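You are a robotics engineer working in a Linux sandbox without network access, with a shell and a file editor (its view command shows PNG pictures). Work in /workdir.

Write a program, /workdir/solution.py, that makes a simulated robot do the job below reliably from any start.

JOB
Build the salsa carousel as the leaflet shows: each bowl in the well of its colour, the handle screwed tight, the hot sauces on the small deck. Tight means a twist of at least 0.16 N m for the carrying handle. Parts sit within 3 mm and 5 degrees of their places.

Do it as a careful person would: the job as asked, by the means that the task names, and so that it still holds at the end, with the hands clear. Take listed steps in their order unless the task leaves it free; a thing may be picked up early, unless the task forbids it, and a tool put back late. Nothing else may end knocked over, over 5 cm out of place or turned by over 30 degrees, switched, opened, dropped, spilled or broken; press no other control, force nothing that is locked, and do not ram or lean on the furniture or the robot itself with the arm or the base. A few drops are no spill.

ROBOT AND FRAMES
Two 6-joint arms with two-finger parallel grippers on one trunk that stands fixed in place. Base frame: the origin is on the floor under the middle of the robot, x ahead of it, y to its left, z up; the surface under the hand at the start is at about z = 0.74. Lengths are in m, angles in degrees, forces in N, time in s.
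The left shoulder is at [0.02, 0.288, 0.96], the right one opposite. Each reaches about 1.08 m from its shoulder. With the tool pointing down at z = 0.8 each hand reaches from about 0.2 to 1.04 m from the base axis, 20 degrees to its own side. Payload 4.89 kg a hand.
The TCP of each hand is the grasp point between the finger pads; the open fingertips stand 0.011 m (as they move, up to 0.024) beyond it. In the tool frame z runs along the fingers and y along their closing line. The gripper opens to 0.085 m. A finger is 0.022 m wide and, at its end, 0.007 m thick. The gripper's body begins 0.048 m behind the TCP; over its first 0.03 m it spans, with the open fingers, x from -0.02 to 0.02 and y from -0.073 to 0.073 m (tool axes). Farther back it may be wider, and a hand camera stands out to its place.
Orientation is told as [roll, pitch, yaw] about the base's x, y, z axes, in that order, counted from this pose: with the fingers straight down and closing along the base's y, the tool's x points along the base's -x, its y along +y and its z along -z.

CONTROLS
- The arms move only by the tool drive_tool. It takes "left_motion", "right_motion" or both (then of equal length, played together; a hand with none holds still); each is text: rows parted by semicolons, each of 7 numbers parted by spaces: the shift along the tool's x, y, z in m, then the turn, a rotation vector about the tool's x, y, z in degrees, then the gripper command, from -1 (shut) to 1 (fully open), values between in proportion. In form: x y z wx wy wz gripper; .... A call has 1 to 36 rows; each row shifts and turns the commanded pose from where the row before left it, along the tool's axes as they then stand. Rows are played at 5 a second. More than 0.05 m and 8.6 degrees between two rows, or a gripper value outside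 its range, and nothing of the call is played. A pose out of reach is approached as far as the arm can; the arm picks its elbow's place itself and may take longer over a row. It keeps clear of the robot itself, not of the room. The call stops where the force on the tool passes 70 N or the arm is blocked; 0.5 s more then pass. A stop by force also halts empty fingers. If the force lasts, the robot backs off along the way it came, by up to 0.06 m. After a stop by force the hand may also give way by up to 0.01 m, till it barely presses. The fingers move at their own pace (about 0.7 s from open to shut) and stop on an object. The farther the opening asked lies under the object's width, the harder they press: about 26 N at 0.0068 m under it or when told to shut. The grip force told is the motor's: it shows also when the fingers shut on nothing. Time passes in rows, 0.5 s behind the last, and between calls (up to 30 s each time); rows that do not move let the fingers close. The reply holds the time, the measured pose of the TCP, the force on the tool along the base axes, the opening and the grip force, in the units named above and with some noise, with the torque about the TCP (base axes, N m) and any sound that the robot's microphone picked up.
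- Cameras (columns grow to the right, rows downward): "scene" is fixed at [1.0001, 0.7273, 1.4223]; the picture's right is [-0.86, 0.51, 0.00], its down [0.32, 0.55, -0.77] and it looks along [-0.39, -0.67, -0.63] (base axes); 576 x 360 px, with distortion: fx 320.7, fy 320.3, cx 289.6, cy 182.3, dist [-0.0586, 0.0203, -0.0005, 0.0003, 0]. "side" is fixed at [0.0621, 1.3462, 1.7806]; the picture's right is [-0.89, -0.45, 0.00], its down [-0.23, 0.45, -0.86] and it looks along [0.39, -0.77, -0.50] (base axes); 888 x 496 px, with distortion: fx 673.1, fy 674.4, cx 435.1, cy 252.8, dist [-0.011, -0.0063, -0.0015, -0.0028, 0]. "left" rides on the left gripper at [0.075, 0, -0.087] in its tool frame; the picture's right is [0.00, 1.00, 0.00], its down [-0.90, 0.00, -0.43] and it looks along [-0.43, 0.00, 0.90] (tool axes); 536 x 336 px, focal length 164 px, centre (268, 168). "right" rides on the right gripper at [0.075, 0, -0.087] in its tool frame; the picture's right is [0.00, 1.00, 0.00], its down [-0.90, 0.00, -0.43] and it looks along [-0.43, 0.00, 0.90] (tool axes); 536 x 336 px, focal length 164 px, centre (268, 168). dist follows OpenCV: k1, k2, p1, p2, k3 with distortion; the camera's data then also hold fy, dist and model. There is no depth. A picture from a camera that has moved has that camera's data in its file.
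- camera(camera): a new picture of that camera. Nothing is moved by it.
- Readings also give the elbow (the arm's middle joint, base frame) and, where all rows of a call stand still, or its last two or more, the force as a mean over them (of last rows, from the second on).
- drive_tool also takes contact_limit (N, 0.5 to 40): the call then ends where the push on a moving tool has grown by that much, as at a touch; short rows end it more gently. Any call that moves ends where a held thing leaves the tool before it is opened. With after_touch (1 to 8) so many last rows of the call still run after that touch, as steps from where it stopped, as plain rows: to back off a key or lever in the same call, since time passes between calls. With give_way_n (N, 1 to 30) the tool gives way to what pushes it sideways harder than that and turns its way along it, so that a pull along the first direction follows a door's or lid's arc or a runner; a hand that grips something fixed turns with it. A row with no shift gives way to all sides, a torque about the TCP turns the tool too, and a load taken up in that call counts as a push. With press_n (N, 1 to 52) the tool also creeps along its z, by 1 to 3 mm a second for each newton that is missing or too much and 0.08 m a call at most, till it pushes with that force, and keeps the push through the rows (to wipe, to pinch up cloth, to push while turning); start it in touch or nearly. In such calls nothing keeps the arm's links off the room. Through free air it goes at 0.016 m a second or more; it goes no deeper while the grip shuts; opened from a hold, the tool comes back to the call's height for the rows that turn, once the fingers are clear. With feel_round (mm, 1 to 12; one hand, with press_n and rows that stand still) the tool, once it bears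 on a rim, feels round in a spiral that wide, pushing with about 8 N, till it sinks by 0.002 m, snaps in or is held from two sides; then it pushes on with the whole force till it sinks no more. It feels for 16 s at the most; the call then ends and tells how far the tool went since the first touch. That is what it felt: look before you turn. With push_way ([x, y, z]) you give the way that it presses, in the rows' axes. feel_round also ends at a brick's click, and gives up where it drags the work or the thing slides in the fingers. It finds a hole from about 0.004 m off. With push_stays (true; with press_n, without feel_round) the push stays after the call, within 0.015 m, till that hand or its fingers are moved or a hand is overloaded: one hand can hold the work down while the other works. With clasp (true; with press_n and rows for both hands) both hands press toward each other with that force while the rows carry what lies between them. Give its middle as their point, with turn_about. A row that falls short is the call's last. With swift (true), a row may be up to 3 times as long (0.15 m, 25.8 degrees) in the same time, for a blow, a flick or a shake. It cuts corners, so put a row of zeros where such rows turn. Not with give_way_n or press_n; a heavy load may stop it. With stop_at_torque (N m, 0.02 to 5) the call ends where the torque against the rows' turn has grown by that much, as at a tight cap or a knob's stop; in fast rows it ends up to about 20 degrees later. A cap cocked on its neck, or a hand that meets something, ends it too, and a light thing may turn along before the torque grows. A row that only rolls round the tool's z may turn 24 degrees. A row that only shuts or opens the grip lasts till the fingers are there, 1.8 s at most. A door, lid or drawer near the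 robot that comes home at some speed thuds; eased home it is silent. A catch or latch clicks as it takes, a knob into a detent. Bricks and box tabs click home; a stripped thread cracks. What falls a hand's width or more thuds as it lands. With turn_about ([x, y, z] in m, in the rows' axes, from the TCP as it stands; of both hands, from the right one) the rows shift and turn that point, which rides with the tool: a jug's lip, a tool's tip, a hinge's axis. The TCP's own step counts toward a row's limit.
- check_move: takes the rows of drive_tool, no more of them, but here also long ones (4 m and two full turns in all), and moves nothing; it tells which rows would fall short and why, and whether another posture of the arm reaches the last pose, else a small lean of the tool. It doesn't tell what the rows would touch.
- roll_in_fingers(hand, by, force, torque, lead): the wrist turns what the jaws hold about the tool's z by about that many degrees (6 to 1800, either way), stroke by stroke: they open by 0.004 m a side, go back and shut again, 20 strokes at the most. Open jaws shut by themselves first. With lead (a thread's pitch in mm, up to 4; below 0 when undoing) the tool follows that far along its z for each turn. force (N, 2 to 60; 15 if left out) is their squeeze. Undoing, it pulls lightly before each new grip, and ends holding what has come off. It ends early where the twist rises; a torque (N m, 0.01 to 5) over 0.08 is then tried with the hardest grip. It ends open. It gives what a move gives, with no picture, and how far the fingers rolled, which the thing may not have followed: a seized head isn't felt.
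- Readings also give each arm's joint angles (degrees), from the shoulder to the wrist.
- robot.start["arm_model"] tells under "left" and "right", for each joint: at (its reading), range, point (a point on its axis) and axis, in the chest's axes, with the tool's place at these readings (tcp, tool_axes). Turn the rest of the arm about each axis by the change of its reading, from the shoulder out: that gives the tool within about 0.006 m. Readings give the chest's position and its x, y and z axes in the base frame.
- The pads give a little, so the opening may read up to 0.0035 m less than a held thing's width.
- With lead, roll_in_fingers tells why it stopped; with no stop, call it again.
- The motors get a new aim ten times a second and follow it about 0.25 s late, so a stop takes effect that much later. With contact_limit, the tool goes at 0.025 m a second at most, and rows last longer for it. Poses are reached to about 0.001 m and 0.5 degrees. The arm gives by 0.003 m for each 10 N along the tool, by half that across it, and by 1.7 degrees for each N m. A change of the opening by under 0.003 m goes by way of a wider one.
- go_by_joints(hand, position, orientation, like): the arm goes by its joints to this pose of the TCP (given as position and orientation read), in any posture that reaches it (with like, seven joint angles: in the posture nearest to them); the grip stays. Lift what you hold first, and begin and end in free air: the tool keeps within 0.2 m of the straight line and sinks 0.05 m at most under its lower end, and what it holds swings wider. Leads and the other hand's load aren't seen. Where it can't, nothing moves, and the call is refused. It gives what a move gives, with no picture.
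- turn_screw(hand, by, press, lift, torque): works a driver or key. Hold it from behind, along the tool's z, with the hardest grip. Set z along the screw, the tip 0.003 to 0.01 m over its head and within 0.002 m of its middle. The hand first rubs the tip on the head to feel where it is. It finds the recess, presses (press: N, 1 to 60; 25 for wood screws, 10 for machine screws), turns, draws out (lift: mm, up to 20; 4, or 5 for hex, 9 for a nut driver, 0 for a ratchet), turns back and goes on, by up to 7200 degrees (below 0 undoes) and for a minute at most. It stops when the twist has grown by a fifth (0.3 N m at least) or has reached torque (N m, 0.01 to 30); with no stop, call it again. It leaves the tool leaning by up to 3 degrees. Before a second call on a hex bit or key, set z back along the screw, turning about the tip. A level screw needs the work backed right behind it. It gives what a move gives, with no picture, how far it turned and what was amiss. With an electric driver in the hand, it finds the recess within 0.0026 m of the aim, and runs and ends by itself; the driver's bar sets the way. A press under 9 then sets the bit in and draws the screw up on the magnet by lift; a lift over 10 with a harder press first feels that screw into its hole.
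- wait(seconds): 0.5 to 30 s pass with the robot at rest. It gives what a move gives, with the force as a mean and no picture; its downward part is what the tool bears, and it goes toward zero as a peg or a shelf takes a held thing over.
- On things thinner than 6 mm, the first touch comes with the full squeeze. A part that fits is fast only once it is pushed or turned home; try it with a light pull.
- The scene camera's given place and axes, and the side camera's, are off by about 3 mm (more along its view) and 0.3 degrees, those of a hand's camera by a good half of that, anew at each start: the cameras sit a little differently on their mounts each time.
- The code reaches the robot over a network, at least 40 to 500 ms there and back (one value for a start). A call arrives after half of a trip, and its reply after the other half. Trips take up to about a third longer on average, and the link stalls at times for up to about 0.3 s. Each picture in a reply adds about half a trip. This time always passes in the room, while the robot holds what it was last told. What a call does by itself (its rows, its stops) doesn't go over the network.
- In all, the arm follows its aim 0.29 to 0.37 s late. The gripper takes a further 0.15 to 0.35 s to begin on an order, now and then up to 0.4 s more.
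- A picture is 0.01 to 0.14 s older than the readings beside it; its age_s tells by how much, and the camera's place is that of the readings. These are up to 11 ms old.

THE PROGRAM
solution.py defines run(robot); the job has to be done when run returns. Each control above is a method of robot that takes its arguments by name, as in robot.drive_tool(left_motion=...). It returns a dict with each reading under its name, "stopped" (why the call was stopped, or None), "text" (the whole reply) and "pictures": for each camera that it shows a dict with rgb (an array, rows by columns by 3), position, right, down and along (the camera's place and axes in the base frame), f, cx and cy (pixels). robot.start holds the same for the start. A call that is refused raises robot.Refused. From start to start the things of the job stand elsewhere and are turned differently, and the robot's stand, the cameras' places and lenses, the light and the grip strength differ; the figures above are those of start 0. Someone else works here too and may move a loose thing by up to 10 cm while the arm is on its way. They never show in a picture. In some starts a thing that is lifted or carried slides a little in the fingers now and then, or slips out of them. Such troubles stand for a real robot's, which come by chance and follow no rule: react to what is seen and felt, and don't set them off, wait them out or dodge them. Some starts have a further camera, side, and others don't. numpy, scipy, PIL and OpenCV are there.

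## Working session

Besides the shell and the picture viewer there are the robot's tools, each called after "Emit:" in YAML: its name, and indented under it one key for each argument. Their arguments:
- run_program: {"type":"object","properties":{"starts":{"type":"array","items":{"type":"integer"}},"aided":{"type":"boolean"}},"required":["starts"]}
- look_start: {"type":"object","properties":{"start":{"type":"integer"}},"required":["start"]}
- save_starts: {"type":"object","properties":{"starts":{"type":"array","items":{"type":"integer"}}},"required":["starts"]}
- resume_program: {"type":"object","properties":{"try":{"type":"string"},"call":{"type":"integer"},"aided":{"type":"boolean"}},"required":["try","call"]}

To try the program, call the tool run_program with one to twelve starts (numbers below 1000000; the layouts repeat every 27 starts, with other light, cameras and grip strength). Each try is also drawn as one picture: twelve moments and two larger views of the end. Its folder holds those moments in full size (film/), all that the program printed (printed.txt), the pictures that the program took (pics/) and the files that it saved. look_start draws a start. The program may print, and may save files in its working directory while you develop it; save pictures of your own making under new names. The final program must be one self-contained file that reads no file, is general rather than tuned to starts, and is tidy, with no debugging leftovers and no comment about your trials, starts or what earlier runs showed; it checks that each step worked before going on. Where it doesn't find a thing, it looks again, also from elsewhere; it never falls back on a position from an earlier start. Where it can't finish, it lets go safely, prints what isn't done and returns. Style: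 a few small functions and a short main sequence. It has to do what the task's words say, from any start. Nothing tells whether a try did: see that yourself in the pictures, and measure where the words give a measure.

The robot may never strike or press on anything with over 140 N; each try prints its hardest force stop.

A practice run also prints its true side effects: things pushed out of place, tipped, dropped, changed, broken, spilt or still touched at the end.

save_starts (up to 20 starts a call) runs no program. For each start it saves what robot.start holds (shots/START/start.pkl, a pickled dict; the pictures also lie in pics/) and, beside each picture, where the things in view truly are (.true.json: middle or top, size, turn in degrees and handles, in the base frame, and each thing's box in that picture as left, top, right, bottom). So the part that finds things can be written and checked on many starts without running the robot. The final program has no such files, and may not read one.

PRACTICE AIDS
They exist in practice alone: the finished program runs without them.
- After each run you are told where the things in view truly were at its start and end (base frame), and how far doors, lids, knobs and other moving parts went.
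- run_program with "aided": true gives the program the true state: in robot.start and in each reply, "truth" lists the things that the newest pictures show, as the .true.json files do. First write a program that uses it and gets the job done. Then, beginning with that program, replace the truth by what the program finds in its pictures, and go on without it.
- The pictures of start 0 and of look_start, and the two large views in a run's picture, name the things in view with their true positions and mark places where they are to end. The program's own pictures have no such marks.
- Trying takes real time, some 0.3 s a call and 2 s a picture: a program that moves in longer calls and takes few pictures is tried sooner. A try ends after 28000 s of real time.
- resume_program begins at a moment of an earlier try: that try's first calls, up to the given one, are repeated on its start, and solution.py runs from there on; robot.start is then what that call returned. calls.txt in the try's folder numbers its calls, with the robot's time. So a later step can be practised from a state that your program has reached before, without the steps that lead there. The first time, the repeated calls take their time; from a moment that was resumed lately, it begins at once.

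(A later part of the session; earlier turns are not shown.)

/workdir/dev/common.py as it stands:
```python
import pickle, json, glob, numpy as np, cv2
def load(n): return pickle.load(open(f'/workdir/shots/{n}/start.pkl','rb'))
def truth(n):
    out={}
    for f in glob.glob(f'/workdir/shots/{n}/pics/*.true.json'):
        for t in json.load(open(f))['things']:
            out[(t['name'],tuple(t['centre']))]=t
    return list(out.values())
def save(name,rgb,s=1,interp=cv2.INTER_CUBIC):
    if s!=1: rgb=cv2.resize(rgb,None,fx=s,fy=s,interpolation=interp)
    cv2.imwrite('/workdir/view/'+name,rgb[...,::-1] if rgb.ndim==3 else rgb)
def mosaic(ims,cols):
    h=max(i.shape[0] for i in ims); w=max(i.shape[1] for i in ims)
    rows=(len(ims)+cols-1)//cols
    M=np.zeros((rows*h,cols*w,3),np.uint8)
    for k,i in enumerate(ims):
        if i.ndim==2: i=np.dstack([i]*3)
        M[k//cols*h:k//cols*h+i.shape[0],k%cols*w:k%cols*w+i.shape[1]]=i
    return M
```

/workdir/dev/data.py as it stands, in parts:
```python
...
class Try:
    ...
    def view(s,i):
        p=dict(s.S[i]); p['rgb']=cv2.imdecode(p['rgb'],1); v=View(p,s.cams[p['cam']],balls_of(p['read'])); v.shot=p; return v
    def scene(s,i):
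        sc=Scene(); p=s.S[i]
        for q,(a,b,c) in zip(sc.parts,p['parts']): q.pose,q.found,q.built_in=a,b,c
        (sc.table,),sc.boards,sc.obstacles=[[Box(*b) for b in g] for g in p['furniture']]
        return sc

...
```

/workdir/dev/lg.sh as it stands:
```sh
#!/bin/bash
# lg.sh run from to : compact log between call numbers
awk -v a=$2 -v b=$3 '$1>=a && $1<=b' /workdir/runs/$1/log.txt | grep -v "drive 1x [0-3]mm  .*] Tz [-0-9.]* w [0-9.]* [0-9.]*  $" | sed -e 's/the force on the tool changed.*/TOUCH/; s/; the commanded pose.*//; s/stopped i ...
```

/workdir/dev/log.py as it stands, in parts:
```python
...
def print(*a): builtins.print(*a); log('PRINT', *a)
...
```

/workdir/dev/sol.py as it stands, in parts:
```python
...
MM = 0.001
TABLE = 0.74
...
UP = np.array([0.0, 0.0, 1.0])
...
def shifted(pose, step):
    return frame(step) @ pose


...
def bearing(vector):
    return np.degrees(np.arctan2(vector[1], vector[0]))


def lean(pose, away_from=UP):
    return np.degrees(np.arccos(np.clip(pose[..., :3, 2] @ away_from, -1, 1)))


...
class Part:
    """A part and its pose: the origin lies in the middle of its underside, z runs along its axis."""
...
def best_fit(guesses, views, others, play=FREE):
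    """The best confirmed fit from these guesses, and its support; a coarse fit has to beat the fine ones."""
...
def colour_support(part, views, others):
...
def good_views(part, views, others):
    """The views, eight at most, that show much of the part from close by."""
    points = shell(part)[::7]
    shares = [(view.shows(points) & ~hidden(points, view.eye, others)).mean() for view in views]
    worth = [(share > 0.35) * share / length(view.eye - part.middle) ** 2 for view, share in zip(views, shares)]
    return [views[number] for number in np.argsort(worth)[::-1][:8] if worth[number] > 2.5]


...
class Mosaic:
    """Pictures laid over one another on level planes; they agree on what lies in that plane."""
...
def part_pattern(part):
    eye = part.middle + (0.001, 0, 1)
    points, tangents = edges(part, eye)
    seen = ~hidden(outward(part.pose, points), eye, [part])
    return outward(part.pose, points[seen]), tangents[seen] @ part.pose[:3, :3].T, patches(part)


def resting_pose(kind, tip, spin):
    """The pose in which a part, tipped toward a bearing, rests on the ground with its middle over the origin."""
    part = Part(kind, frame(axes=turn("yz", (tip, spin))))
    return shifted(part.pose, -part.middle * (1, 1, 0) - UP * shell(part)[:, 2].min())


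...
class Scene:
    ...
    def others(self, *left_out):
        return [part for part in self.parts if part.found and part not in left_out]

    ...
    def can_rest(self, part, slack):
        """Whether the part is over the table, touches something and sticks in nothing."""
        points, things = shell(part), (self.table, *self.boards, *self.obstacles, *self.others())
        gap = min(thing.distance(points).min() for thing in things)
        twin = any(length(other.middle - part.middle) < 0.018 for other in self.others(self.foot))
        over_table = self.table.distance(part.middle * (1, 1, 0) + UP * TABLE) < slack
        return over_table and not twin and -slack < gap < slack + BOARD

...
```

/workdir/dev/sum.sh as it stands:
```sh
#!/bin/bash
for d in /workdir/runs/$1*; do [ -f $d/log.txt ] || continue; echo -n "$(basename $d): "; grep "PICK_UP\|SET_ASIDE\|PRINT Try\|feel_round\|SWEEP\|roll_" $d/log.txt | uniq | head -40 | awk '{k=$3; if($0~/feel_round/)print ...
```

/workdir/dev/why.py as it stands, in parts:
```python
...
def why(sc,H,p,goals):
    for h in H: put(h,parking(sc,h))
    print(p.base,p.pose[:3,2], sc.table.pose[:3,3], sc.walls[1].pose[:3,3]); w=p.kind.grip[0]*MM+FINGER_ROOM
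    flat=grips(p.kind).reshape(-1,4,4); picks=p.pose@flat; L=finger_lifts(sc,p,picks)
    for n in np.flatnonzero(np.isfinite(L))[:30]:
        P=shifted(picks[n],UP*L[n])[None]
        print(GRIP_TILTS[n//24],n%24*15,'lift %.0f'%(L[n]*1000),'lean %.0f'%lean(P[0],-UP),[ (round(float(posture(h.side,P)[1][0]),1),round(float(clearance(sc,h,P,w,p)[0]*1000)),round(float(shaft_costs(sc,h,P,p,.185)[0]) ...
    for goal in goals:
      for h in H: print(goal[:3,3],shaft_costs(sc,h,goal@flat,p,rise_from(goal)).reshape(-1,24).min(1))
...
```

Emit:
run_program:
  starts: [151,155,158,161,136,142,153,154,156]
  aided: true

```text
start 151: the program ran to its end; ended at 1094 s after 584 calls; force stops 0; side effects: none; picture: runs/018_start151/film.png
truly, at the start (base frame, m): carousel foot middle [0.546, 0.015, 0.823], turned -143.0 degrees; bearing ring middle [0.572, -0.181, 0.755], turned 171.0 degrees; large deck middle [0.643, 0.371, 0.768], turned -177.0 degrees; spacer tube middle [0.524, -0.486, 0.765], turned 126.0 degrees; small deck middle [0.742, -0.291, 0.767], turned 0.0 degrees; red salsa bowl middle [0.625, -0.471, 0.763], turned -179.0 degrees; green salsa bowl middle [0.821, -0.424, 0.758], turned 13.0 degrees; yellow salsa bowl middle [0.735, -0.031, 0.758], turned -147.0 degrees; blue salsa bowl middle [0.511, -0.403, 0.768], turned 150.0 degrees; hot sauce bottle middle [0.549, 0.178, 0.798], turned 72.0 degrees; hot sauce bottle middle [0.457, 0.465, 0.788], turned -147.0 degrees; hot sauce bottle middle [0.699, 0.215, 0.798], turned 168.0 degrees; carrying handle middle [0.649, -0.404, 0.798], turned 128.0 degrees; deck board middle [0.613, 0.29, 0.745], turned -90.0 degrees; carousel leaflet middle [0.908, 0.028, 0.873], turned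 -89.0 degrees; bowl board middle [0.613, -0.3, 0.75], turned -90.0 degrees
truly, at the end (base frame, m): carousel foot middle [0.546, 0.016, 0.823], turned -145.0 degrees; large deck middle [0.546, 0.016, 0.792], turned 178.0 degrees; spacer tube middle [0.545, 0.016, 0.835], turned 138.0 degrees; small deck middle [0.546, 0.016, 0.877], turned 25.0 degrees; red salsa bowl middle [0.602, 0.069, 0.8], turned -166.0 degrees; green salsa bowl middle [0.493, 0.073, 0.8], turned 10.0 degrees; yellow salsa bowl middle [0.489, -0.038, 0.8], turned -149.0 degrees; blue salsa bowl middle [0.599, -0.042, 0.8], turned 151.0 degrees; hot sauce bottle middle [0.564, -0.022, 0.913], turned -81.0 degrees; hot sauce bottle middle [0.57, 0.05, 0.913], turned -108.0 degrees; hot sauce bottle middle [0.503, 0.018, 0.913], turned 120.0 degrees; carrying handle middle [0.546, 0.016, 0.943], turned 155.0 degrees; bowl board middle [0.613, -0.3, 0.75], turned -90.0 degrees
Trying again: the blue bowl or a thing near it isn't where it was.
The carousel is built.
END calls 584 pics 130 real 1697 cpu 74 MB 344

start 155: the program ran to its end; ended at 1000 s after 542 calls; force stops 0; side effects: none; picture: runs/018_start155/film.png
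truly, at the start (base frame, m): carousel foot middle [0.561, 0.054, 0.823], turned 175.0 degrees; bearing ring middle [0.921, -0.308, 0.745], turned 177.0 degrees; large deck middle [0.703, 0.409, 0.768], turned -102.0 degrees; spacer tube middle [0.733, -0.362, 0.775], turned 167.0 degrees; small deck middle [0.738, -0.201, 0.767], turned -64.0 degrees; red salsa bowl middle [0.515, -0.161, 0.768], turned 132.0 degrees; green salsa bowl middle [0.712, -0.506, 0.758], turned 55.0 degrees; yellow salsa bowl middle [0.782, 0.014, 0.758], turned 12.0 degrees; blue salsa bowl middle [0.48, -0.284, 0.764], turned 149.0 degrees; hot sauce bottle middle [0.535, 0.449, 0.788], turned 89.0 degrees; hot sauce bottle middle [0.693, 0.169, 0.798], turned 98.0 degrees; hot sauce bottle middle [0.515, -0.076, 0.788], turned 170.0 degrees; carrying handle middle [0.549, -0.474, 0.788], turned -12.0 degrees; deck board middle [0.663, 0.29, 0.745], turned -90.0 degrees; bowl board middle [0.663, -0.3, 0.75], turned -90.0 degrees; carousel leaflet middle [0.959, -0.012, 0.873], turned -90.0 degrees
truly, at the end (base frame, m): carousel foot middle [0.561, 0.054, 0.823], turned 174.0 degrees; bearing ring middle [0.56, 0.055, 0.769], turned 179.0 degrees; large deck middle [0.561, 0.054, 0.792], turned -122.0 degrees; spacer tube middle [0.56, 0.054, 0.835], turned -177.0 degrees; small deck middle [0.561, 0.054, 0.877], turned -90.0 degrees; red salsa bowl middle [0.543, 0.13, 0.8], turned 131.0 degrees; green salsa bowl middle [0.485, 0.036, 0.8], turned 83.0 degrees; yellow salsa bowl middle [0.58, -0.021, 0.8], turned 28.0 degrees; blue salsa bowl middle [0.637, 0.073, 0.8], turned 88.0 degrees; hot sauce bottle middle [0.583, 0.091, 0.913], turned 149.0 degrees; hot sauce bottle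 middle [0.518, 0.054, 0.913], turned -157.0 degrees; hot sauce bottle middle [0.582, 0.016, 0.913], turned -144.0 degrees; carrying handle middle [0.561, 0.054, 0.944], turned 43.0 degrees
The carousel is built.
END calls 542 pics 124 real 1532 cpu 75 MB 343

start 158: the program ran to its end; ended at 990 s after 537 calls; force stops 0; side effects: none; picture: runs/018_start158/film.png
truly, at the start (base frame, m): carousel foot middle [0.712, 0.076, 0.823], turned 134.0 degrees; bearing ring middle [0.928, -0.387, 0.755], turned -175.0 degrees; large deck middle [0.813, 0.34, 0.768], turned 0.0 degrees; spacer tube middle [0.663, -0.073, 0.765], turned 142.0 degrees; small deck middle [0.846, -0.166, 0.767], turned 180.0 degrees; red salsa bowl middle [0.739, -0.336, 0.768], turned -114.0 degrees; green salsa bowl middle [0.636, -0.42, 0.763], turned 116.0 degrees; yellow salsa bowl middle [0.844, -0.327, 0.768], turned -104.0 degrees; blue salsa bowl middle [0.775, -0.437, 0.758], turned -145.0 degrees; hot sauce bottle middle [0.726, 0.49, 0.788], turned 97.0 degrees; hot sauce bottle middle [0.673, 0.5, 0.788], turned -157.0 degrees; hot sauce bottle middle [0.879, 0.089, 0.788], turned -152.0 degrees; carrying handle middle [0.704, -0.146, 0.798], turned 74.0 degrees; deck board middle [0.763, 0.34, 0.745], turned -90.0 degrees; bowl board middle [0.763, -0.25, 0.75], turned -90.0 degrees
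truly, at the end (base frame, m): carousel foot middle [0.712, 0.076, 0.823], turned 134.0 degrees; bearing ring middle [0.712, 0.076, 0.769], turned -129.0 degrees; large deck middle [0.712, 0.076, 0.792], turned 1.0 degrees; spacer tube middle [0.711, 0.076, 0.835], turned 142.0 degrees; small deck middle [0.712, 0.077, 0.877], turned 149.0 degrees; red salsa bowl middle [0.658, 0.021, 0.8], turned -39.0 degrees; green salsa bowl middle [0.768, 0.022, 0.8], turned -109.0 degrees; yellow salsa bowl middle [0.765, 0.132, 0.8], turned -73.0 degrees; blue salsa bowl middle [0.655, 0.131, 0.8], turned -69.0 degrees; hot sauce bottle middle [0.67, 0.077, 0.913], turned 21.0 degrees; hot sauce bottle middle [0.735, 0.113, 0.913], turned 98.0 degrees; hot sauce bottle middle [0.733, 0.039, 0.913], turned 45.0 degrees; carrying handle middle [0.712, 0.076, 0.944], turned 95.0 degrees
The carousel is built.
END calls 537 pics 124 real 1540 cpu 67 MB 342

start 161: the program ran to its end; ended at 1057 s after 567 calls; force stops 0; side effects: none; picture: runs/018_start161/film.png
truly, at the start (base frame, m): carousel foot middle [0.725, -0.079, 0.823], turned 136.0 degrees; bearing ring middle [0.751, -0.577, 0.745], turned -46.0 degrees; large deck middle [0.755, 0.205, 0.768], turned -1.0 degrees; spacer tube middle [0.819, -0.222, 0.765], turned 145.0 degrees; small deck middle [0.793, -0.33, 0.767], turned -90.0 degrees; red salsa bowl middle [0.898, -0.481, 0.764], turned -156.0 degrees; green salsa bowl middle [0.636, -0.612, 0.758], turned 41.0 degrees; yellow salsa bowl middle [0.673, -0.238, 0.765], turned -12.0 degrees; blue salsa bowl middle [0.559, -0.324, 0.768], turned -93.0 degrees; hot sauce bottle middle [0.549, 0.213, 0.798], turned -176.0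 degrees; hot sauce bottle middle [0.531, -0.128, 0.788], turned -75.0 degrees; hot sauce bottle middle [0.53, -0.046, 0.788], turned 168.0 degrees; carrying handle middle [0.79, -0.427, 0.798], turned -78.0 degrees; bowl board middle [0.713, -0.4, 0.75], turned -90.0 degrees; deck board middle [0.705, 0.206, 0.745], turned -91.0 degrees
truly, at the end (base frame, m): carousel foot middle [0.725, -0.079, 0.823], turned 136.0 degrees; bearing ring middle [0.724, -0.079, 0.769], turned -2.0 degrees; large deck middle [0.725, -0.078, 0.792], turned -23.0 degrees; spacer tube middle [0.724, -0.079, 0.835], turned 144.0 degrees; small deck middle [0.724, -0.079, 0.877], turned -90.0 degrees; red salsa bowl middle [0.652, -0.108, 0.8], turned -162.0 degrees; green salsa bowl middle [0.753, -0.15, 0.8], turned 92.0 degrees; yellow salsa bowl middle [0.797, -0.049, 0.8], turned -40.0 degrees; blue salsa bowl middle [0.696, -0.006, 0.8], turned -101.0 degrees; hot sauce bottle middle [0.747, -0.042, 0.913], turned -102.0 degrees; hot sauce bottle middle [0.745, -0.117, 0.913], turned -90.0 degrees; hot sauce bottle middle [0.682, -0.08, 0.913], turned -163.0 degrees; carrying handle middle [0.725, -0.079, 0.944], turned -76.0 degrees
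The carousel is built.
END calls 567 pics 124 real 1657 cpu 72 MB 355

start 136: the program ran to its end; ended at 1202 s after 551 calls; force stops 0; side effects: none; picture: runs/018_start136/film.png
truly, at the start (base frame, m): carousel foot middle [0.638, -0.108, 0.823], turned -89.0 degrees; bearing ring middle [0.862, -0.517, 0.745], turned -39.0 degrees; large deck middle [0.654, 0.286, 0.768], turned -112.0 degrees; spacer tube middle [0.415, -0.531, 0.751], turned 87.0 degrees; small deck middle [0.685, -0.297, 0.767], turned -146.0 degrees; red salsa bowl middle [0.716, -0.489, 0.768], turned -54.0 degrees; green salsa bowl middle [0.516, -0.384, 0.768], turned -5.0 degrees; yellow salsa bowl middle [0.49, -0.205, 0.758], turned 45.0 degrees; blue salsa bowl middle [0.585, -0.599, 0.758], turned -177.0 degrees; hot sauce bottle middle [0.485, -0.075, 0.788], turned -47.0 degrees; hot sauce bottle middle [0.475, 0.23, 0.798], turned 25.0 degrees; hot sauce bottle middle [0.732, 0.017, 0.788], turned -114.0 degrees; carrying handle middle [0.504, -0.281, 0.798], turned 175.0 degrees; deck board middle [0.613, 0.19, 0.745], turned -90.0 degrees; carousel leaflet middle [0.916, -0.134, 0.873], turned -95.0 degrees; bowl board middle [0.613, -0.4, 0.75], turned -90.0 degrees
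truly, at the end (base frame, m): carousel foot middle [0.638, -0.108, 0.823], turned -89.0 degrees; bearing ring middle [0.637, -0.109, 0.769], turned -24.0 degrees; large deck middle [0.638, -0.108, 0.792], turned -106.0 degrees; spacer tube middle [0.638, -0.108, 0.835], turned 98.0 degrees; small deck middle [0.638, -0.108, 0.877], turned -83.0 degrees; red salsa bowl middle [0.6, -0.04, 0.8], turned -55.0 degrees; green salsa bowl middle [0.571, -0.147, 0.8], turned 9.0 degrees; yellow salsa bowl middle [0.676, -0.176, 0.8], turned 59.0 degrees; blue salsa bowl middle [0.706, -0.07, 0.8], turned -178.0 degrees; hot sauce bottle middle [0.664, -0.142, 0.913], turned 95.0 degrees; hot sauce bottle middle [0.655, -0.067, 0.913], turned 109.0 degrees; hot sauce bottle middle [0.595, -0.112, 0.913], turned 14.0 degrees; carrying handle middle [0.638, -0.108, 0.944], turned 163.0 degrees; bowl board middle [0.613, -0.4, 0.75], turned -90.0 degrees; folded blue t-shirt middle [0.643, 0.598, 0.771], turned -89.0 degrees
The carousel is built.
END calls 551 pics 124 real 1861 cpu 70 MB 342

start 142: the program ran to its end; ended at 1169 s after 560 calls; force stops 0; side effects: none; picture: runs/018_start142/film.png
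truly, at the start (base frame, m): carousel foot middle [0.708, 0.044, 0.823], turned 112.0 degrees; bearing ring middle [0.95, -0.308, 0.745], turned -102.0 degrees; large deck middle [0.727, 0.292, 0.768], turned 170.0 degrees; spacer tube middle [0.753, -0.432, 0.765], turned 156.0 degrees; small deck middle [0.778, -0.16, 0.767], turned -89.0 degrees; red salsa bowl middle [0.517, -0.218, 0.764], turned 102.0 degrees; green salsa bowl middle [0.691, -0.447, 0.758], turned -9.0 degrees; yellow salsa bowl middle [0.557, -0.347, 0.768], turned 88.0 degrees; blue salsa bowl middle [0.513, -0.109, 0.764], turned 125.0 degrees; hot sauce bottle middle [0.608, 0.465, 0.798], turned 43.0 degrees; hot sauce bottle middle [0.547, 0.099, 0.788], turned 45.0 degrees; hot sauce bottle middle [0.504, 0.259, 0.788], turned -21.0 degrees; carrying handle middle [0.592, -0.439, 0.788], turned -168.0 degrees; bowl board middle [0.699, -0.232, 0.75], turned -89.0 degrees; deck board middle [0.698, 0.333, 0.745], turned -94.0 degrees; carousel leaflet middle [1.009, 0.089, 0.873], turned -89.0 degrees
truly, at the end (base frame, m): carousel foot middle [0.704, 0.045, 0.823], turned 111.0 degrees; large deck middle [0.705, 0.045, 0.792], turned 159.0 degrees; spacer tube middle [0.705, 0.045, 0.835], turned -172.0 degrees; small deck middle [0.705, 0.044, 0.877], turned -91.0 degrees; red salsa bowl middle [0.777, 0.077, 0.8], turned 140.0 degrees; green salsa bowl middle [0.674, 0.116, 0.8], turned 30.0 degrees; yellow salsa bowl middle [0.634, 0.013, 0.8], turned 143.0 degrees; blue salsa bowl middle [0.737, -0.026, 0.8], turned 35.0 degrees; hot sauce bottle middle [0.728, 0.081, 0.913], turned 103.0 degrees; hot sauce bottle middle [0.726, 0.007, 0.913], turned 178.0 degrees; hot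 sauce bottle middle [0.663, 0.046, 0.913], turned -97.0 degrees; carrying handle middle [0.704, 0.045, 0.943], turned -108.0 degrees
The carousel is built.
END calls 560 pics 123 real 1827 cpu 77 MB 339

start 153: the program ran to its end; ended at 1138 s after 622 calls; force stops 0; side effects: none; picture: runs/018_start153/film.png
truly, at the start (base frame, m): carousel foot middle [0.689, 0.017, 0.823], turned -91.0 degrees; bearing ring middle [0.587, -0.272, 0.755], turned -50.0 degrees; large deck middle [0.7, 0.277, 0.768], turned -165.0 degrees; spacer tube middle [0.623, -0.178, 0.775], turned -148.0 degrees; small deck middle [0.741, -0.184, 0.767], turned 65.0 degrees; red salsa bowl middle [0.544, -0.01, 0.758], turned 152.0 degrees; green salsa bowl middle [0.653, -0.483, 0.758], turned 60.0 degrees; yellow salsa bowl middle [0.471, -0.264, 0.763], turned -73.0 degrees; blue salsa bowl middle [0.779, -0.324, 0.768], turned -168.0 degrees; hot sauce bottle middle [0.472, 0.042, 0.755], turned 166.0 degrees; hot sauce bottle middle [0.534, 0.101, 0.754], turned 19.0 degrees; hot sauce bottle middle [0.528, -0.101, 0.788], turned 132.0 degrees; carrying handle middle [0.578, -0.51, 0.788], turned -20.0 degrees; bowl board middle [0.659, -0.302, 0.75], turned -91.0 degrees; deck board middle [0.663, 0.29, 0.745], turned -90.0 degrees
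truly, at the end (base frame, m): carousel foot middle [0.688, 0.017, 0.823], turned -91.0 degrees; bearing ring middle [0.687, 0.018, 0.769], turned -51.0 degrees; large deck middle [0.688, 0.017, 0.792], turned 179.0 degrees; spacer tube middle [0.688, 0.018, 0.835], turned -172.0 degrees; small deck middle [0.688, 0.017, 0.877], turned 29.0 degrees; red salsa bowl middle [0.744, 0.071, 0.8], turned -135.0 degrees; green salsa bowl middle [0.635, 0.073, 0.8], turned 133.0 degrees; yellow salsa bowl middle [0.631, -0.036, 0.8], turned -70.0 degrees; blue salsa bowl middle [0.741, -0.039, 0.8], turned -162.0 degrees; hot sauce bottle middle [0.646, 0.018, 0.913], turned -173.0 degrees; hot sauce bottle middle [0.711, 0.054, 0.913], turned 9.0 degrees; hot sauce bottle middle [0.709, -0.02, 0.913], turned 41.0 degrees; carrying handle middle [0.688, 0.017, 0.944], turned 1.0 degrees
Trying again: the blue bowl or a thing near it isn't where it was.
The carousel is built.
END calls 622 pics 137 real 1751 cpu 82 MB 343

start 154: the program ran to its end; ended at 816 s after 504 calls; force stops 0; side effects: none; picture: runs/018_start154/film.png
truly, at the start (base frame, m): carousel foot middle [0.66, 0.039, 0.823], turned -167.0 degrees; bearing ring middle [0.754, -0.316, 0.755], turned 175.0 degrees; large deck middle [0.801, 0.43, 0.768], turned -42.0 degrees; spacer tube middle [0.722, -0.433, 0.751], turned -175.0 degrees; small deck middle [0.768, -0.18, 0.767], turned -91.0 degrees; red salsa bowl middle [0.656, -0.183, 0.768], turned -170.0 degrees; green salsa bowl middle [0.622, -0.431, 0.758], turned -13.0 degrees; yellow salsa bowl middle [0.531, -0.18, 0.765], turned 31.0 degrees; blue salsa bowl middle [0.789, -0.426, 0.758], turned 53.0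 degrees; hot sauce bottle middle [0.684, 0.178, 0.788], turned -58.0 degrees; hot sauce bottle middle [0.526, 0.156, 0.788], turned 37.0 degrees; hot sauce bottle middle [0.52, 0.243, 0.788], turned 93.0 degrees; carrying handle middle [0.898, -0.279, 0.788], turned -64.0 degrees; deck board middle [0.713, 0.34, 0.745], turned -90.0 degrees; bowl board middle [0.713, -0.25, 0.75], turned -90.0 degrees
truly, at the end (base frame, m): carousel foot middle [0.66, 0.039, 0.823], turned -167.0 degrees; bearing ring middle [0.661, 0.038, 0.769], turned 175.0 degrees; large deck middle [0.66, 0.039, 0.792], turned -45.0 degrees; spacer tube middle [0.66, 0.039, 0.835], turned 159.0 degrees; small deck middle [0.747, -0.053, 0.797], turned -112.0 degrees; red salsa bowl middle [0.583, 0.038, 0.8], turned -171.0 degrees; green salsa bowl middle [0.659, -0.038, 0.8], turned 110.0 degrees; yellow salsa bowl middle [0.738, 0.04, 0.8], turned -58.0 degrees; blue salsa bowl middle [0.66, 0.115, 0.8], turned 102.0 degrees; hot sauce bottle middle [0.684, 0.178, 0.788], turned -58.0 degrees; hot sauce bottle middle [0.526, 0.156, 0.788], turned 37.0 degrees; hot sauce bottle middle [0.52, 0.243, 0.788], turned 93.0 degrees; carrying handle middle [0.898, -0.279, 0.788], turned -64.0 degrees
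Trying again: the small deck slipped out of the fingers.
Stopped, as the small deck is nowhere to be seen. Not done: small deck, hot sauce, hot sauce, hot sauce, carrying handle.
END calls 504 pics 129 real 1173 cpu 103 MB 342

start 156: the program ran to its end; ended at 1071 s after 559 calls; force stops 0; side effects: none; picture: runs/018_start156/film.png
truly, at the start (base frame, m): carousel foot middle [0.576, 0.038, 0.823], turned -172.0 degrees; bearing ring middle [0.712, -0.455, 0.745], turned -107.0 degrees; large deck middle [0.77, 0.399, 0.768], turned -88.0 degrees; spacer tube middle [0.72, -0.355, 0.775], turned 145.0 degrees; small deck middle [0.733, -0.231, 0.767], turned -111.0 degrees; red salsa bowl middle [0.862, -0.387, 0.758], turned -71.0 degrees; green salsa bowl middle [0.559, -0.436, 0.758], turned 1.0 degrees; yellow salsa bowl middle [0.498, -0.149, 0.768], turned 102.0 degrees; blue salsa bowl middle [0.501, -0.272, 0.768], turned -70.0 degrees; hot sauce bottle middle [0.567, 0.407, 0.798], turned 46.0 degrees; hot sauce bottle middle [0.595, 0.52, 0.755], turned -11.0 degrees; hot sauce bottle middle [0.469, 0.406, 0.788], turned -11.0 degrees; carrying handle middle [0.857, -0.209, 0.788], turned 50.0 degrees; bowl board middle [0.663, -0.25, 0.75], turned -90.0 degrees; deck board middle [0.663, 0.34, 0.745], turned -90.0 degrees
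truly, at the end (base frame, m): carousel foot middle [0.576, 0.038, 0.823], turned -172.0 degrees; bearing ring middle [0.576, 0.039, 0.769], turned -68.0 degrees; large deck middle [0.575, 0.038, 0.792], turned -122.0 degrees; spacer tube middle [0.575, 0.038, 0.835], turned 175.0 degrees; small deck middle [0.576, 0.038, 0.877], turned -93.0 degrees; red salsa bowl middle [0.558, 0.114, 0.8], turned -28.0 degrees; green salsa bowl middle [0.499, 0.02, 0.8], turned 44.0 degrees; yellow salsa bowl middle [0.594, -0.038, 0.8], turned 130.0 degrees; blue salsa bowl middle [0.65, 0.056, 0.8], turned -148.0 degrees; hot sauce bottle middle [0.534, 0.041, 0.913], turned -46.0 degrees; hot sauce bottle middle [0.599, 0.073, 0.913], turned 71.0 degrees; hot sauce bottle middle [0.596, 0.001, 0.913], turned -44.0 degrees; carrying handle middle [0.576, 0.038, 0.944], turned 62.0 degrees
The carousel is built.
END calls 559 pics 124 real 1652 cpu 72 MB 342
```

```bash
cd /workdir && dev/sum.sh 018; grep -n "PRINT\|TRUE new" runs/018_start154/log.txt | cut -c1-200
```

```text
018_start136:  SW 84:bea 121:lar 156:blu 192:yel 230:gre 265:red 298:spa 335:sma 368:car~@@@ 428:hot 460:hot 495:hot
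018_start142:  SW 81:bea 115:lar~ 153:blu 192:yel 225:gre 260:red 298:spa~ 338:sma 373:car@@@ 432:hot 467:hot 501:hot
018_start151:  SW 84:bea~ 120:lar 162:blu !169 190:blu 221:yel 254:gre 291:red 328:spa 366:sma 399:car@@@ 456:hot 489:hot 526:hot
018_start153:  SW 84:bea aside 123:red 159:lar~ 197:blu !204 220:blu 251:yel 286:gre 320:red 352:spa 394:sma 433:car@@@ 498:hot 529:hot 563:hot
018_start154:  SW 84:bea 118:lar 156:blu 188:yel 224:gre 260:red 292:spa 329:sma !342 SW SW
018_start155:  SW 84:bea 120:lar 158:blu 193:yel 227:gre 259:red 293:spa 326:sma 363:car@@@ 417:hot 449:hot 482:hot
018_start156:  SW 84:bea 118:lar~ 156:blu 192:yel 229:gre 268:red 300:spa 337:sma 368:car@@@ 431:hot 462:hot 497:hot
018_start158:  SW 84:bea 120:lar 156:blu 189:yel 222:gre 256:red 288:spa 324:sma 357:car@@@ 411:hot 443:hot 480:hot
018_start161:  SW 84:bea 122:lar~ 161:blu 200:yel 232:gre 267:red 302:spa 338:sma~ 373:car@@@ 429:hot 468:hot 505:hot
97:  99   165   TRUE new place bearing ring [0.662, 0.039, 0.931] tilt 0
118: 117   190   TRUE new place bearing ring [0.661, 0.038, 0.769] tilt 0
144: 135   225   TRUE new place large deck [0.661, 0.04, 0.941] tilt 0
167: 155   253   TRUE new place large deck [0.66, 0.038, 0.792] tilt 0
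192: 173   288   TRUE new place blue salsa bowl [0.659, 0.116, 0.943] tilt 4
209: 187   308   TRUE new place blue salsa bowl [0.66, 0.116, 0.8] tilt 0
238: 208   348   TRUE new place yellow salsa bowl [0.739, 0.036, 0.942] tilt 1
256: 223   369   TRUE new place yellow salsa bowl [0.738, 0.038, 0.8] tilt 0
285: 244   408   TRUE new place green salsa bowl [0.659, -0.039, 0.944] tilt 0
303: 259   429   TRUE new place green salsa bowl [0.661, -0.04, 0.8] tilt 0
329: 276   459   TRUE new place red salsa bowl [0.583, 0.036, 0.942] tilt 0
347: 291   482   TRUE new place red salsa bowl [0.583, 0.038, 0.8] tilt 0
375: 311   519   TRUE new place spacer tube [0.661, 0.035, 0.951] tilt 178
395: 328   540   TRUE new place spacer tube [0.659, 0.038, 0.835] tilt 180
418: 342   567 PRINT Trying again: the small deck slipped out of the fingers.
429: 351   580   TRUE new place small deck [0.747, -0.053, 0.797] tilt 40
535: 498   796 PRINT Stopped, as the small deck is nowhere to be seen. Not done: small deck, hot sauce, hot sauce, hot sauce, carrying handle.
542: 504   816 PRINT END calls 504 pics 129 real 1173 cpu 103 MB 342
```

View /workdir/runs/018_start154/film.png

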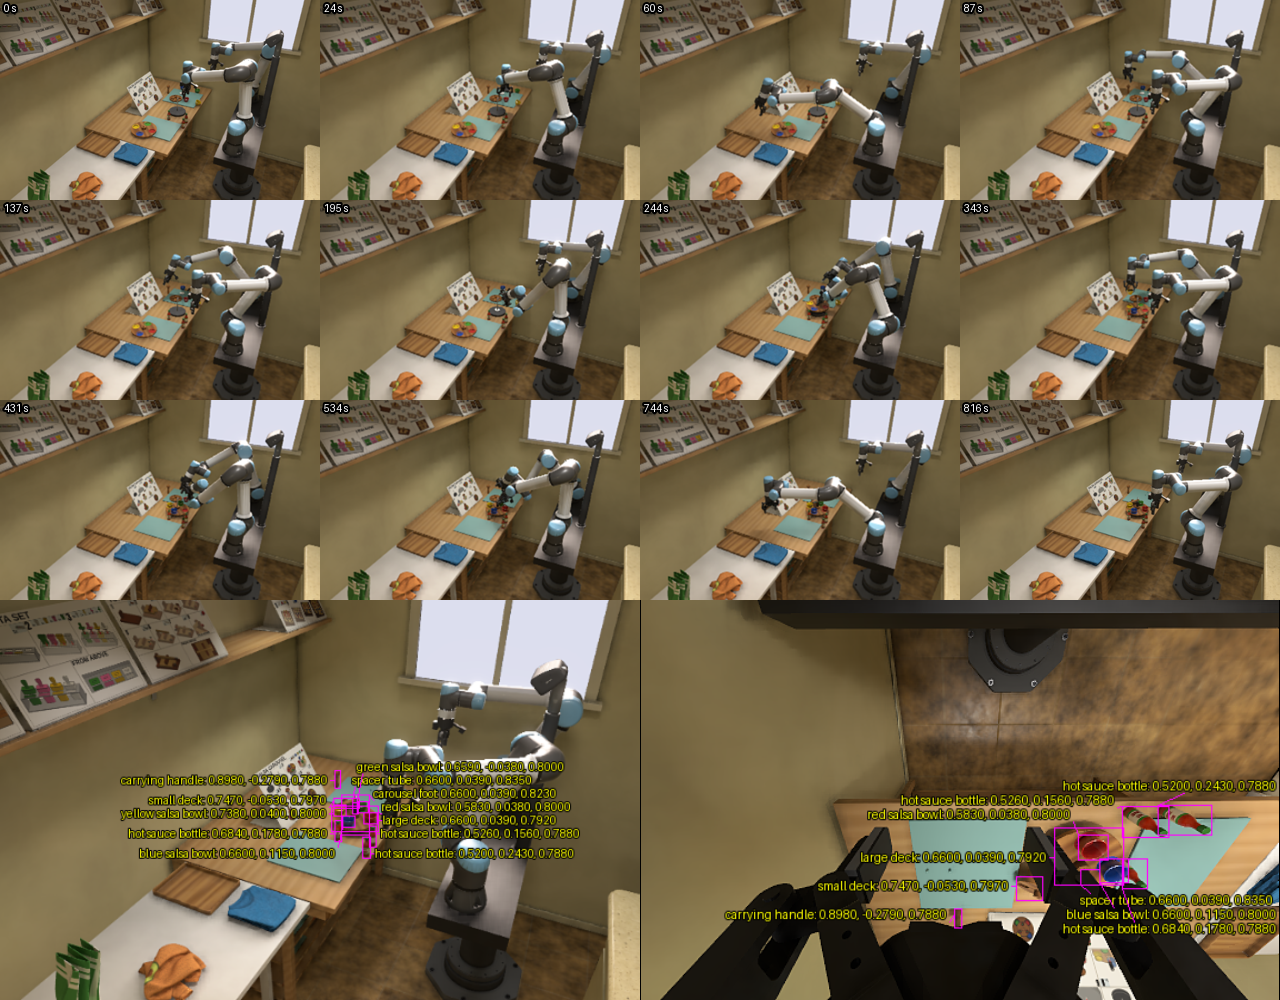

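```bash
cd /workdir && dev/lg.sh 018_start154 329 365; cat dev/show.py; cat dev/data.py
```

```text
 329 540 picture 78 left
 329 540 INSPECT right
 329 540 fit large deck [659.2 37.9 773.8] lean 0.1 TRUE err [-0.7 -0.2 -0.2] tilt 0 moved [-0. 0. -0.] sup 0.59 2 views
 329 540 fit spacer tube [658.9 38.5 809.8] lean 0.0 TRUE err [-0.1 0.5 -0.3] tilt 180 moved [-0.3 0.6 -0. ] sup 0.73 2 views
 329 540 fit spacer tube [659.5 39. 809.4] lean 1.3 TRUE err [ 0.1 0.6 -0.8] tilt 180 moved [ 0.3 1.2 -0.5] sup 0.72 2 views
 329 540 LOCATE
 329 540 LOCATE
 329 540 PICK_UP small deck
 329 540 APPROACH small deck
 331 545 l drive 12x 381mm [ 361.7 448.7 1079. ] [-0.2 -0.2 0. ] F [-0.6 1. 0.5] Tz 0.01 w 0.0848 0.1 
 333 549 r drive 12x 239mm [ 764.9 -181.1 948.2] [-0.1 0.3 14.3] F [ 1.8 0.1 -0.6] Tz -0.01 w 0.0849 0.1 
 334 549 picture 79 right
 334 549 fit small deck [ 768.1 -180.6 750. ] lean 0.0 TRUE err [ 0.1 -0.6 0. ] tilt 0 moved [ 0.4 -0.2 -0. ] sup 0.77 1 views
 335 555 r drive 25x 122mm cl4 [ 767.3 -180.9 826.5] [ 0. -0.1 14.8] F [-0.2 0.3 0.6] Tz -0.02 w 0.0405 0.0 
 336 555 picture 80 right
 336 555 fit small deck [ 767.6 -180.4 750. ] lean 0.0 TRUE err [-0.4 -0.4 0. ] tilt 0 moved [-0.5 0.2 -0. ] sup 0.73 1 views
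 337 558 r drive 8x 35mm cl4 [ 768.5 -179.4 790.4] [ 0. -0.1 14.8] F [-0.3 -0.1 -0.1] Tz 0.0 w 0.0405 0.1 
 339 561 r drive 5x 20mm [ 767.5 -179.8 810.2] [ 0. -0.1 14.8] F [-0.2 0.2 -1.5] Tz -0.02 w 0.0248 30.6 
 340 564 r drive 8x 155mm [ 768.4 -179.7 967.1] [-0.2 0.3 14.8] F [ 0.4 0.7 -0.5] Tz -0.02 w 0.0248 31.1 
 340 564 SET_DOWN right
 342 567 r drive 10x 244mm [666. 24.2 963.3] [-0.2 -0.2 14.8] F [-0.4 -0.1 0.3] Tz -0.03 w 0.0001 19.4 10: the held thing left the tool
 342 567 PRINT Trying again: the small deck slipped out of the fingers.
 342 567 RECOVER
 346 572 LOCATE
 348 576 r drive 13x 484mm [ 359. -274.2 1079.7] [-0.3 -0.3 0.2] F [-0.5 -0.2 0.4] Tz -0.01 w 0.0853 0.1 
 348 576 INSPECT left
 350 580 l drive 13x 504mm [617. 23.7 990.7] [ 0.3 -34.6 0. ] F [0.2 0.4 0.2] Tz -0.01 w 0.0848 0.0 
 351 580 picture 81 left
 351 580 TRUE new place small deck [0.747, -0.053, 0.797] tilt 40
 353 583 l drive 10x 140mm [730.1 104. 970.5] [-31.2 -16.9 -25.5] F [-0.6 -0.1 0.5] Tz 0.0 w 0.0848 0.0 
 354 583 picture 82 left
 356 589 l drive 22x 76mm [699.4 36.9 992.5] [ 10.2 -17.1 88.4] F [ 0. -0.3 0.2] Tz -0.02 w 0.0848 0.1 
 357 589 picture 83 left
 359 592 l drive 7x 179mm [730.7 210. 950.4] [19.3 29.7 95.3] F [-0.2 0.6 -0.4] Tz 0.0 w 0.0848 0.0 
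 360 592 picture 84 left
 360 592 search small deck LOST
 360 592 search small deck LOST
 360 592 SWEEP
 362 606 l drive 24x 227mm [591.3 30.7 985.5] [ -0.2 0. -60.1] F [-0.1 0.3 -0.4] Tz -0.02 w 0.0848 0.0 
 363 606 picture 85 left
 365 609 l drive 8x 199mm [772. 97.8 931.9] [ 0. 0.1 -0.2] F [ 0.5 0. -1.2] Tz -0.01 w 0.0848 0.1 
import sys
from data import *
# show.py out.png run:idx,idx ... 
ims=[]
for a in sys.argv[2:]:
    r,ii=a.split(':'); T=Try(r)
    for i in map(int,ii.split(',')):
        v=T.view(i); sc=T.scene(i)
        im=draw(v,sc.others(),1.5); cv2.putText(im,f'{r}:{i}',(5,20),0,.6,(0,255,0),2); ims.append(im)
save(sys.argv[1],mosaic(ims,2))
from common import *
import sol
from sol import *
np.set_printoptions(suppress=True,precision=2,linewidth=170)
KINDS={'carousel foot':FOOT,'bearing ring':RING,'large deck':LARGE_DECK,'spacer tube':SPACER,'small deck':SMALL_DECK,'carrying handle':HANDLE,'hot sauce bottle':BOTTLE,**{c+' salsa bowl':k for c,k in BOWLS.items()}}
def tool_pose(r,side): return frame(r[side+'_position'],turn('xyz',r[side+'_orientation'])@FINGERS_DOWN)
def balls_of(r):
    out=[]
    for side in('left','right'):
        T=tool_pose(r,side); b=hand_balls(r[side+'_width'])
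        out+= [np.c_[outward(T,b[:,:3]),b[:,3]],np.insert(posture(side,T)[0],3,.045,axis=1)]
    return np.concatenate(out)
def old_views(*runs,cal=True,sel=slice(None)):
    S=sum([pickle.load(open(f'/workdir/runs/{r}/shots.pkl','rb')) for r in runs],[])
    S=[s for s in S if s['cam'] in('left','right')]
    S=S[sel]
    for s in S:
        if s['rgb'].ndim<3: s['rgb']=cv2.imdecode(s['rgb'],1)
    cams={c:Camera() for c in('left','right')}
    V=[View(s,cams[s['cam']],balls_of(s['read'])) for s in S]
    for v,s in zip(V,S): v.shot=s
    for c in cams.values(): c.table_colour=np.array([160,115,70.])
    if cal: calibrate(list(cams.values()),V,Box(next(Mosaic(V).peaks([frame(UP*TABLE)],table_pattern)),1))
    return V,cams
def true_part(t):
    k=KINDS[t['name']]
    R=turn('z',t['yaw'])
    return Part(k,frame(np.array(t['centre'])-R@UP*k.height/2,R))
def draw(view,parts,scale=3,box=None,others=(),colour=(255,0,255)):
    im=cv2.resize(view.rgb,None,fx=scale,fy=scale,interpolation=cv2.INTER_CUBIC)
    for p in parts:
        pts=outward(p.pose,edges(p,view.eye)[0]); s=view.shows(pts)&~hidden(pts,view.eye,[*parts,*others])
        for q in view.project(pts[s]): cv2.circle(im,tuple(np.int32(((q+.5)*scale-.5)*16).tolist()),16,colour,-1,cv2.LINE_AA,4)
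    if box is not None:
        c,r=box; q=(view.project(c)+.5)*scale; h=r*view.focal/max(inward(view.pose,c)[2],.03)*scale
        M=np.array([[150/h,0,150-q[0]*150/h],[0,150/h,150-q[1]*150/h]]); im=cv2.warpAffine(im,M,(300,300),flags=cv2.INTER_LINEAR)
    return im
def corner(n):
    T={t['name']:t for t in truth(n%27)}
    if 'bowl board' not in T: return np.nan,np.nan
    return T['bowl board']['centre'][0]-.21,T['bowl board']['centre'][1]-.33
def balance(cams,V):
    for c in cams.values():
        a=np.concatenate([np.float32(v.rgb[::4,::4][v.worth[::4,::4]>.3]) for v in V if v.camera is c]); a=a[(a[:,0]>1.15*a[:,1])&(a[:,1]>1.15*a[:,2])]
        c.table_colour=np.median(a[a.sum(1)>np.percentile(a.sum(1),30)],0)

class Try:
    def __init__(s,name):
        s.S=pickle.load(open(glob.glob(f'/workdir/runs/{name}/shots.pkl')[0],'rb')); s.cams={k:Camera(*v) for k,v in s.S[-1]['mounts'].items()}
    def view(s,i):
        p=dict(s.S[i]); p['rgb']=cv2.imdecode(p['rgb'],1); v=View(p,s.cams[p['cam']],balls_of(p['read'])); v.shot=p; return v
    def scene(s,i):
        sc=Scene(); p=s.S[i]
        for q,(a,b,c) in zip(sc.parts,p['parts']): q.pose,q.found,q.built_in=a,b,c
        (sc.table,),sc.boards,sc.obstacles=[[Box(*b) for b in g] for g in p['furniture']]
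        return sc

class FakeRobot:
    class Refused(Exception): pass
    def check_move(s,**k): return {'text':'ok'}
def fake_hands(read):
    read=dict(read); l,r=H=Hand(FakeRobot(),'left',read),Hand(FakeRobot(),'right',read); l.other,r.other=r,l; return H
def put(h,pose):
    h.readings[h.side+'_position']=pose[:3,3]; h.readings[h.side+'_orientation']=Rotation.from_matrix(pose[:3,:3]@FINGERS_DOWN).as_euler('xyz',degrees=True)
```

```bash
cd /workdir/dev && export OMP_NUM_THREADS=1 OPENBLAS_NUM_THREADS=1 && python show.py d154.png 018_start154:81,82,83,84
```

```text
(no output)
```

View /workdir/view/d154.png

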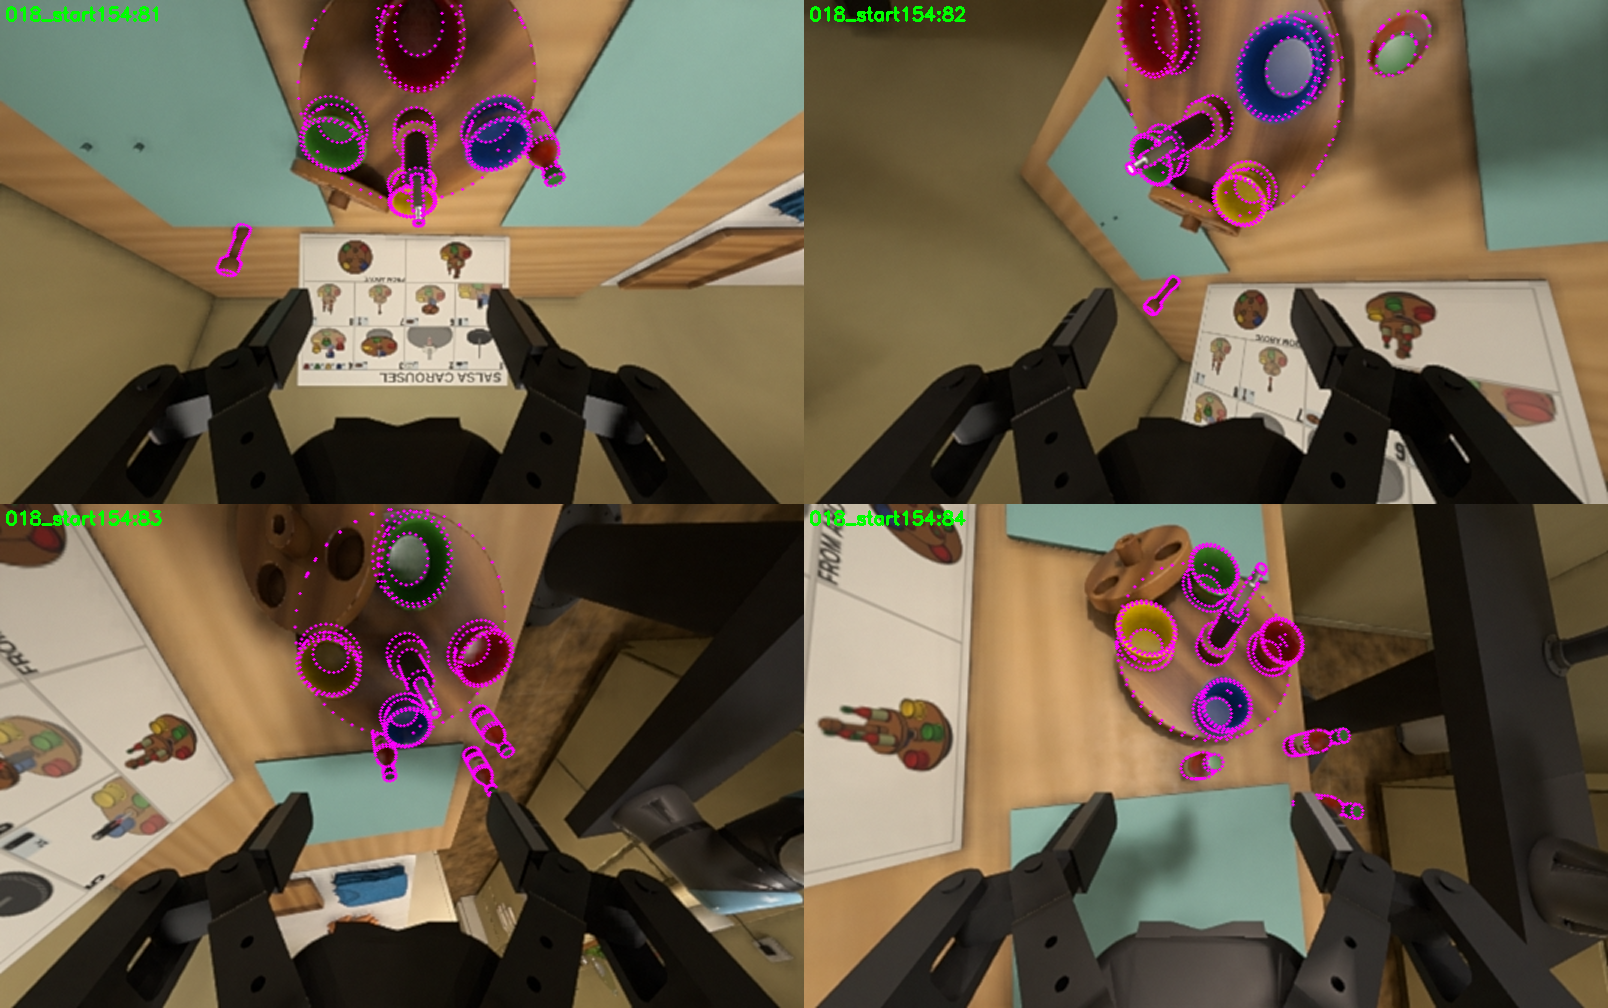

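```bash
cd /workdir/dev && export OMP_NUM_THREADS=1 OPENBLAS_NUM_THREADS=1 && cat > t17.py <<'E'
import sys,time
from data import *
T=Try('018_start154'); V=[T.view(i) for i in range(81,85)]; sc=T.scene(84)
truth=[t for s in T.S[81:85] for t in s['truth'] if t['name']=='small deck'][0]; print(truth)
m=Mosaic(V); part=sc.small_deck; kind=replace(part.kind,wells={})
def tumbled(kind,floors):
    for tip in range(20,181,20):
        for spin in np.linspace(0,360,int(16*np.sin(np.radians(tip)))+1,endpoint=False):
            yield from (shifted(resting_pose(kind,tip,spin),UP*f) for f in floors)
for floors in ([TABLE,TABLE+.01],TABLE+np.array([0,10,22,34,44,52,70,122,134,160])*MM):
    t0=time.time(); poses=list(tumbled(kind,floors)); print(len(poses))
    peaks=m.peaks(poses,lambda p:part_pattern(Part(kind,p)))
    for n,p in enumerate(itertools.islice(peaks,12)):
        s=Part(kind,p); ok=sc.can_rest(s,.012)
        print(n,s.middle*1000,'lean %.0f'%lean(p),'bear %.0f'%bearing(p[:3,2]),ok,end=' ')
        views=good_views(s,V,sc.others())
        if ok and len(views)>1:
            f,score=best_fit([s],views,sc.others()); print('->',f.middle*1000,'lean %.0f'%lean(f.pose),'%.2f %.2f'%(score,colour_support(f,views,sc.others())),sc.can_rest(f,.004),end='')
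        print()
    print(time.time()-t0)
E
python t17.py
```

```text
{'name': 'small deck', 'centre': [0.747, -0.053, 0.797], 'size': [0.13, 0.13, 0.034], 'yaw': -112.0, 'tilt': 40, 'foot_top_z': [0.73, 0.864]}
190
0 [745.  -55.  794.8] lean 40 bear -33 True -> [746.85 -53.76 797.47] lean 40 0.56 0.47 True
1 [475.    47.   770.25] lean 160 bear -60 False 
2 [679.    92.   770.25] lean 160 bear 120 False 
3 [478.   221.   760.25] lean 160 bear 0 False 
4 [574.    80.   760.25] lean 160 bear 0 True 
5 [493.   206.   770.25] lean 160 bear 60 True -> [491.29 204.04 765.97] lean 161 0.25 0.47 False
6 [577.    11.   770.25] lean 160 bear 0 True 
7 [670.   -16.   770.25] lean 160 bear -120 False 
8 [658.     2.   760.25] lean 160 bear 0 False 
9 [703.   110.   789.48] lean 140 bear 65 True -> [702.39 107.67 784.08] lean 143 0.32 0.23 False
10 [448.    47.   760.25] lean 160 bear -60 False 
11 [466.  74. 757.] lean 180 bear 0 False 
4.3367133140563965
950
0 [589.    32.   882.25] lean 160 bear 180 True -> [595.85  33.35 877.3 ] lean 162 0.18 0.29 True
1 [745.  -55.  794.8] lean 40 bear -33 True -> [746.85 -53.76 797.47] lean 40 0.56 0.47 True
2 [526.    44.   830.25] lean 160 bear 0 True -> [519.49  45.94 825.09] lean 162 0.19 0.26 False
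3 [475.    47.   770.25] lean 160 bear -60 False 
4 [559.  35. 891.] lean 180 bear 0 False 
5 [706.   131.   920.25] lean 160 bear 0 False 
6 [703.   110.   894.25] lean 160 bear -60 True -> [699.4  105.96 891.06] lean 166 0.22 0.18 True
7 [586.    59.   846.79] lean 120 bear -154 True -> [587.69  57.37 852.24] lean 121 0.14 0.41 True
8 [679.    92.   770.25] lean 160 bear 120 False 
9 [478.   221.   760.25] lean 160 bear 0 False 
10 [493.    44.   794.25] lean 160 bear -60 True -> [488.17  48.64 787.54] lean 164 0.20 0.23 False
11 [760.    -7.   855.49] lean 100 bear -158 True -> [766.82  -4.8  856.5 ] lean 107 0.15 0.30 True
18.33940887451172
```

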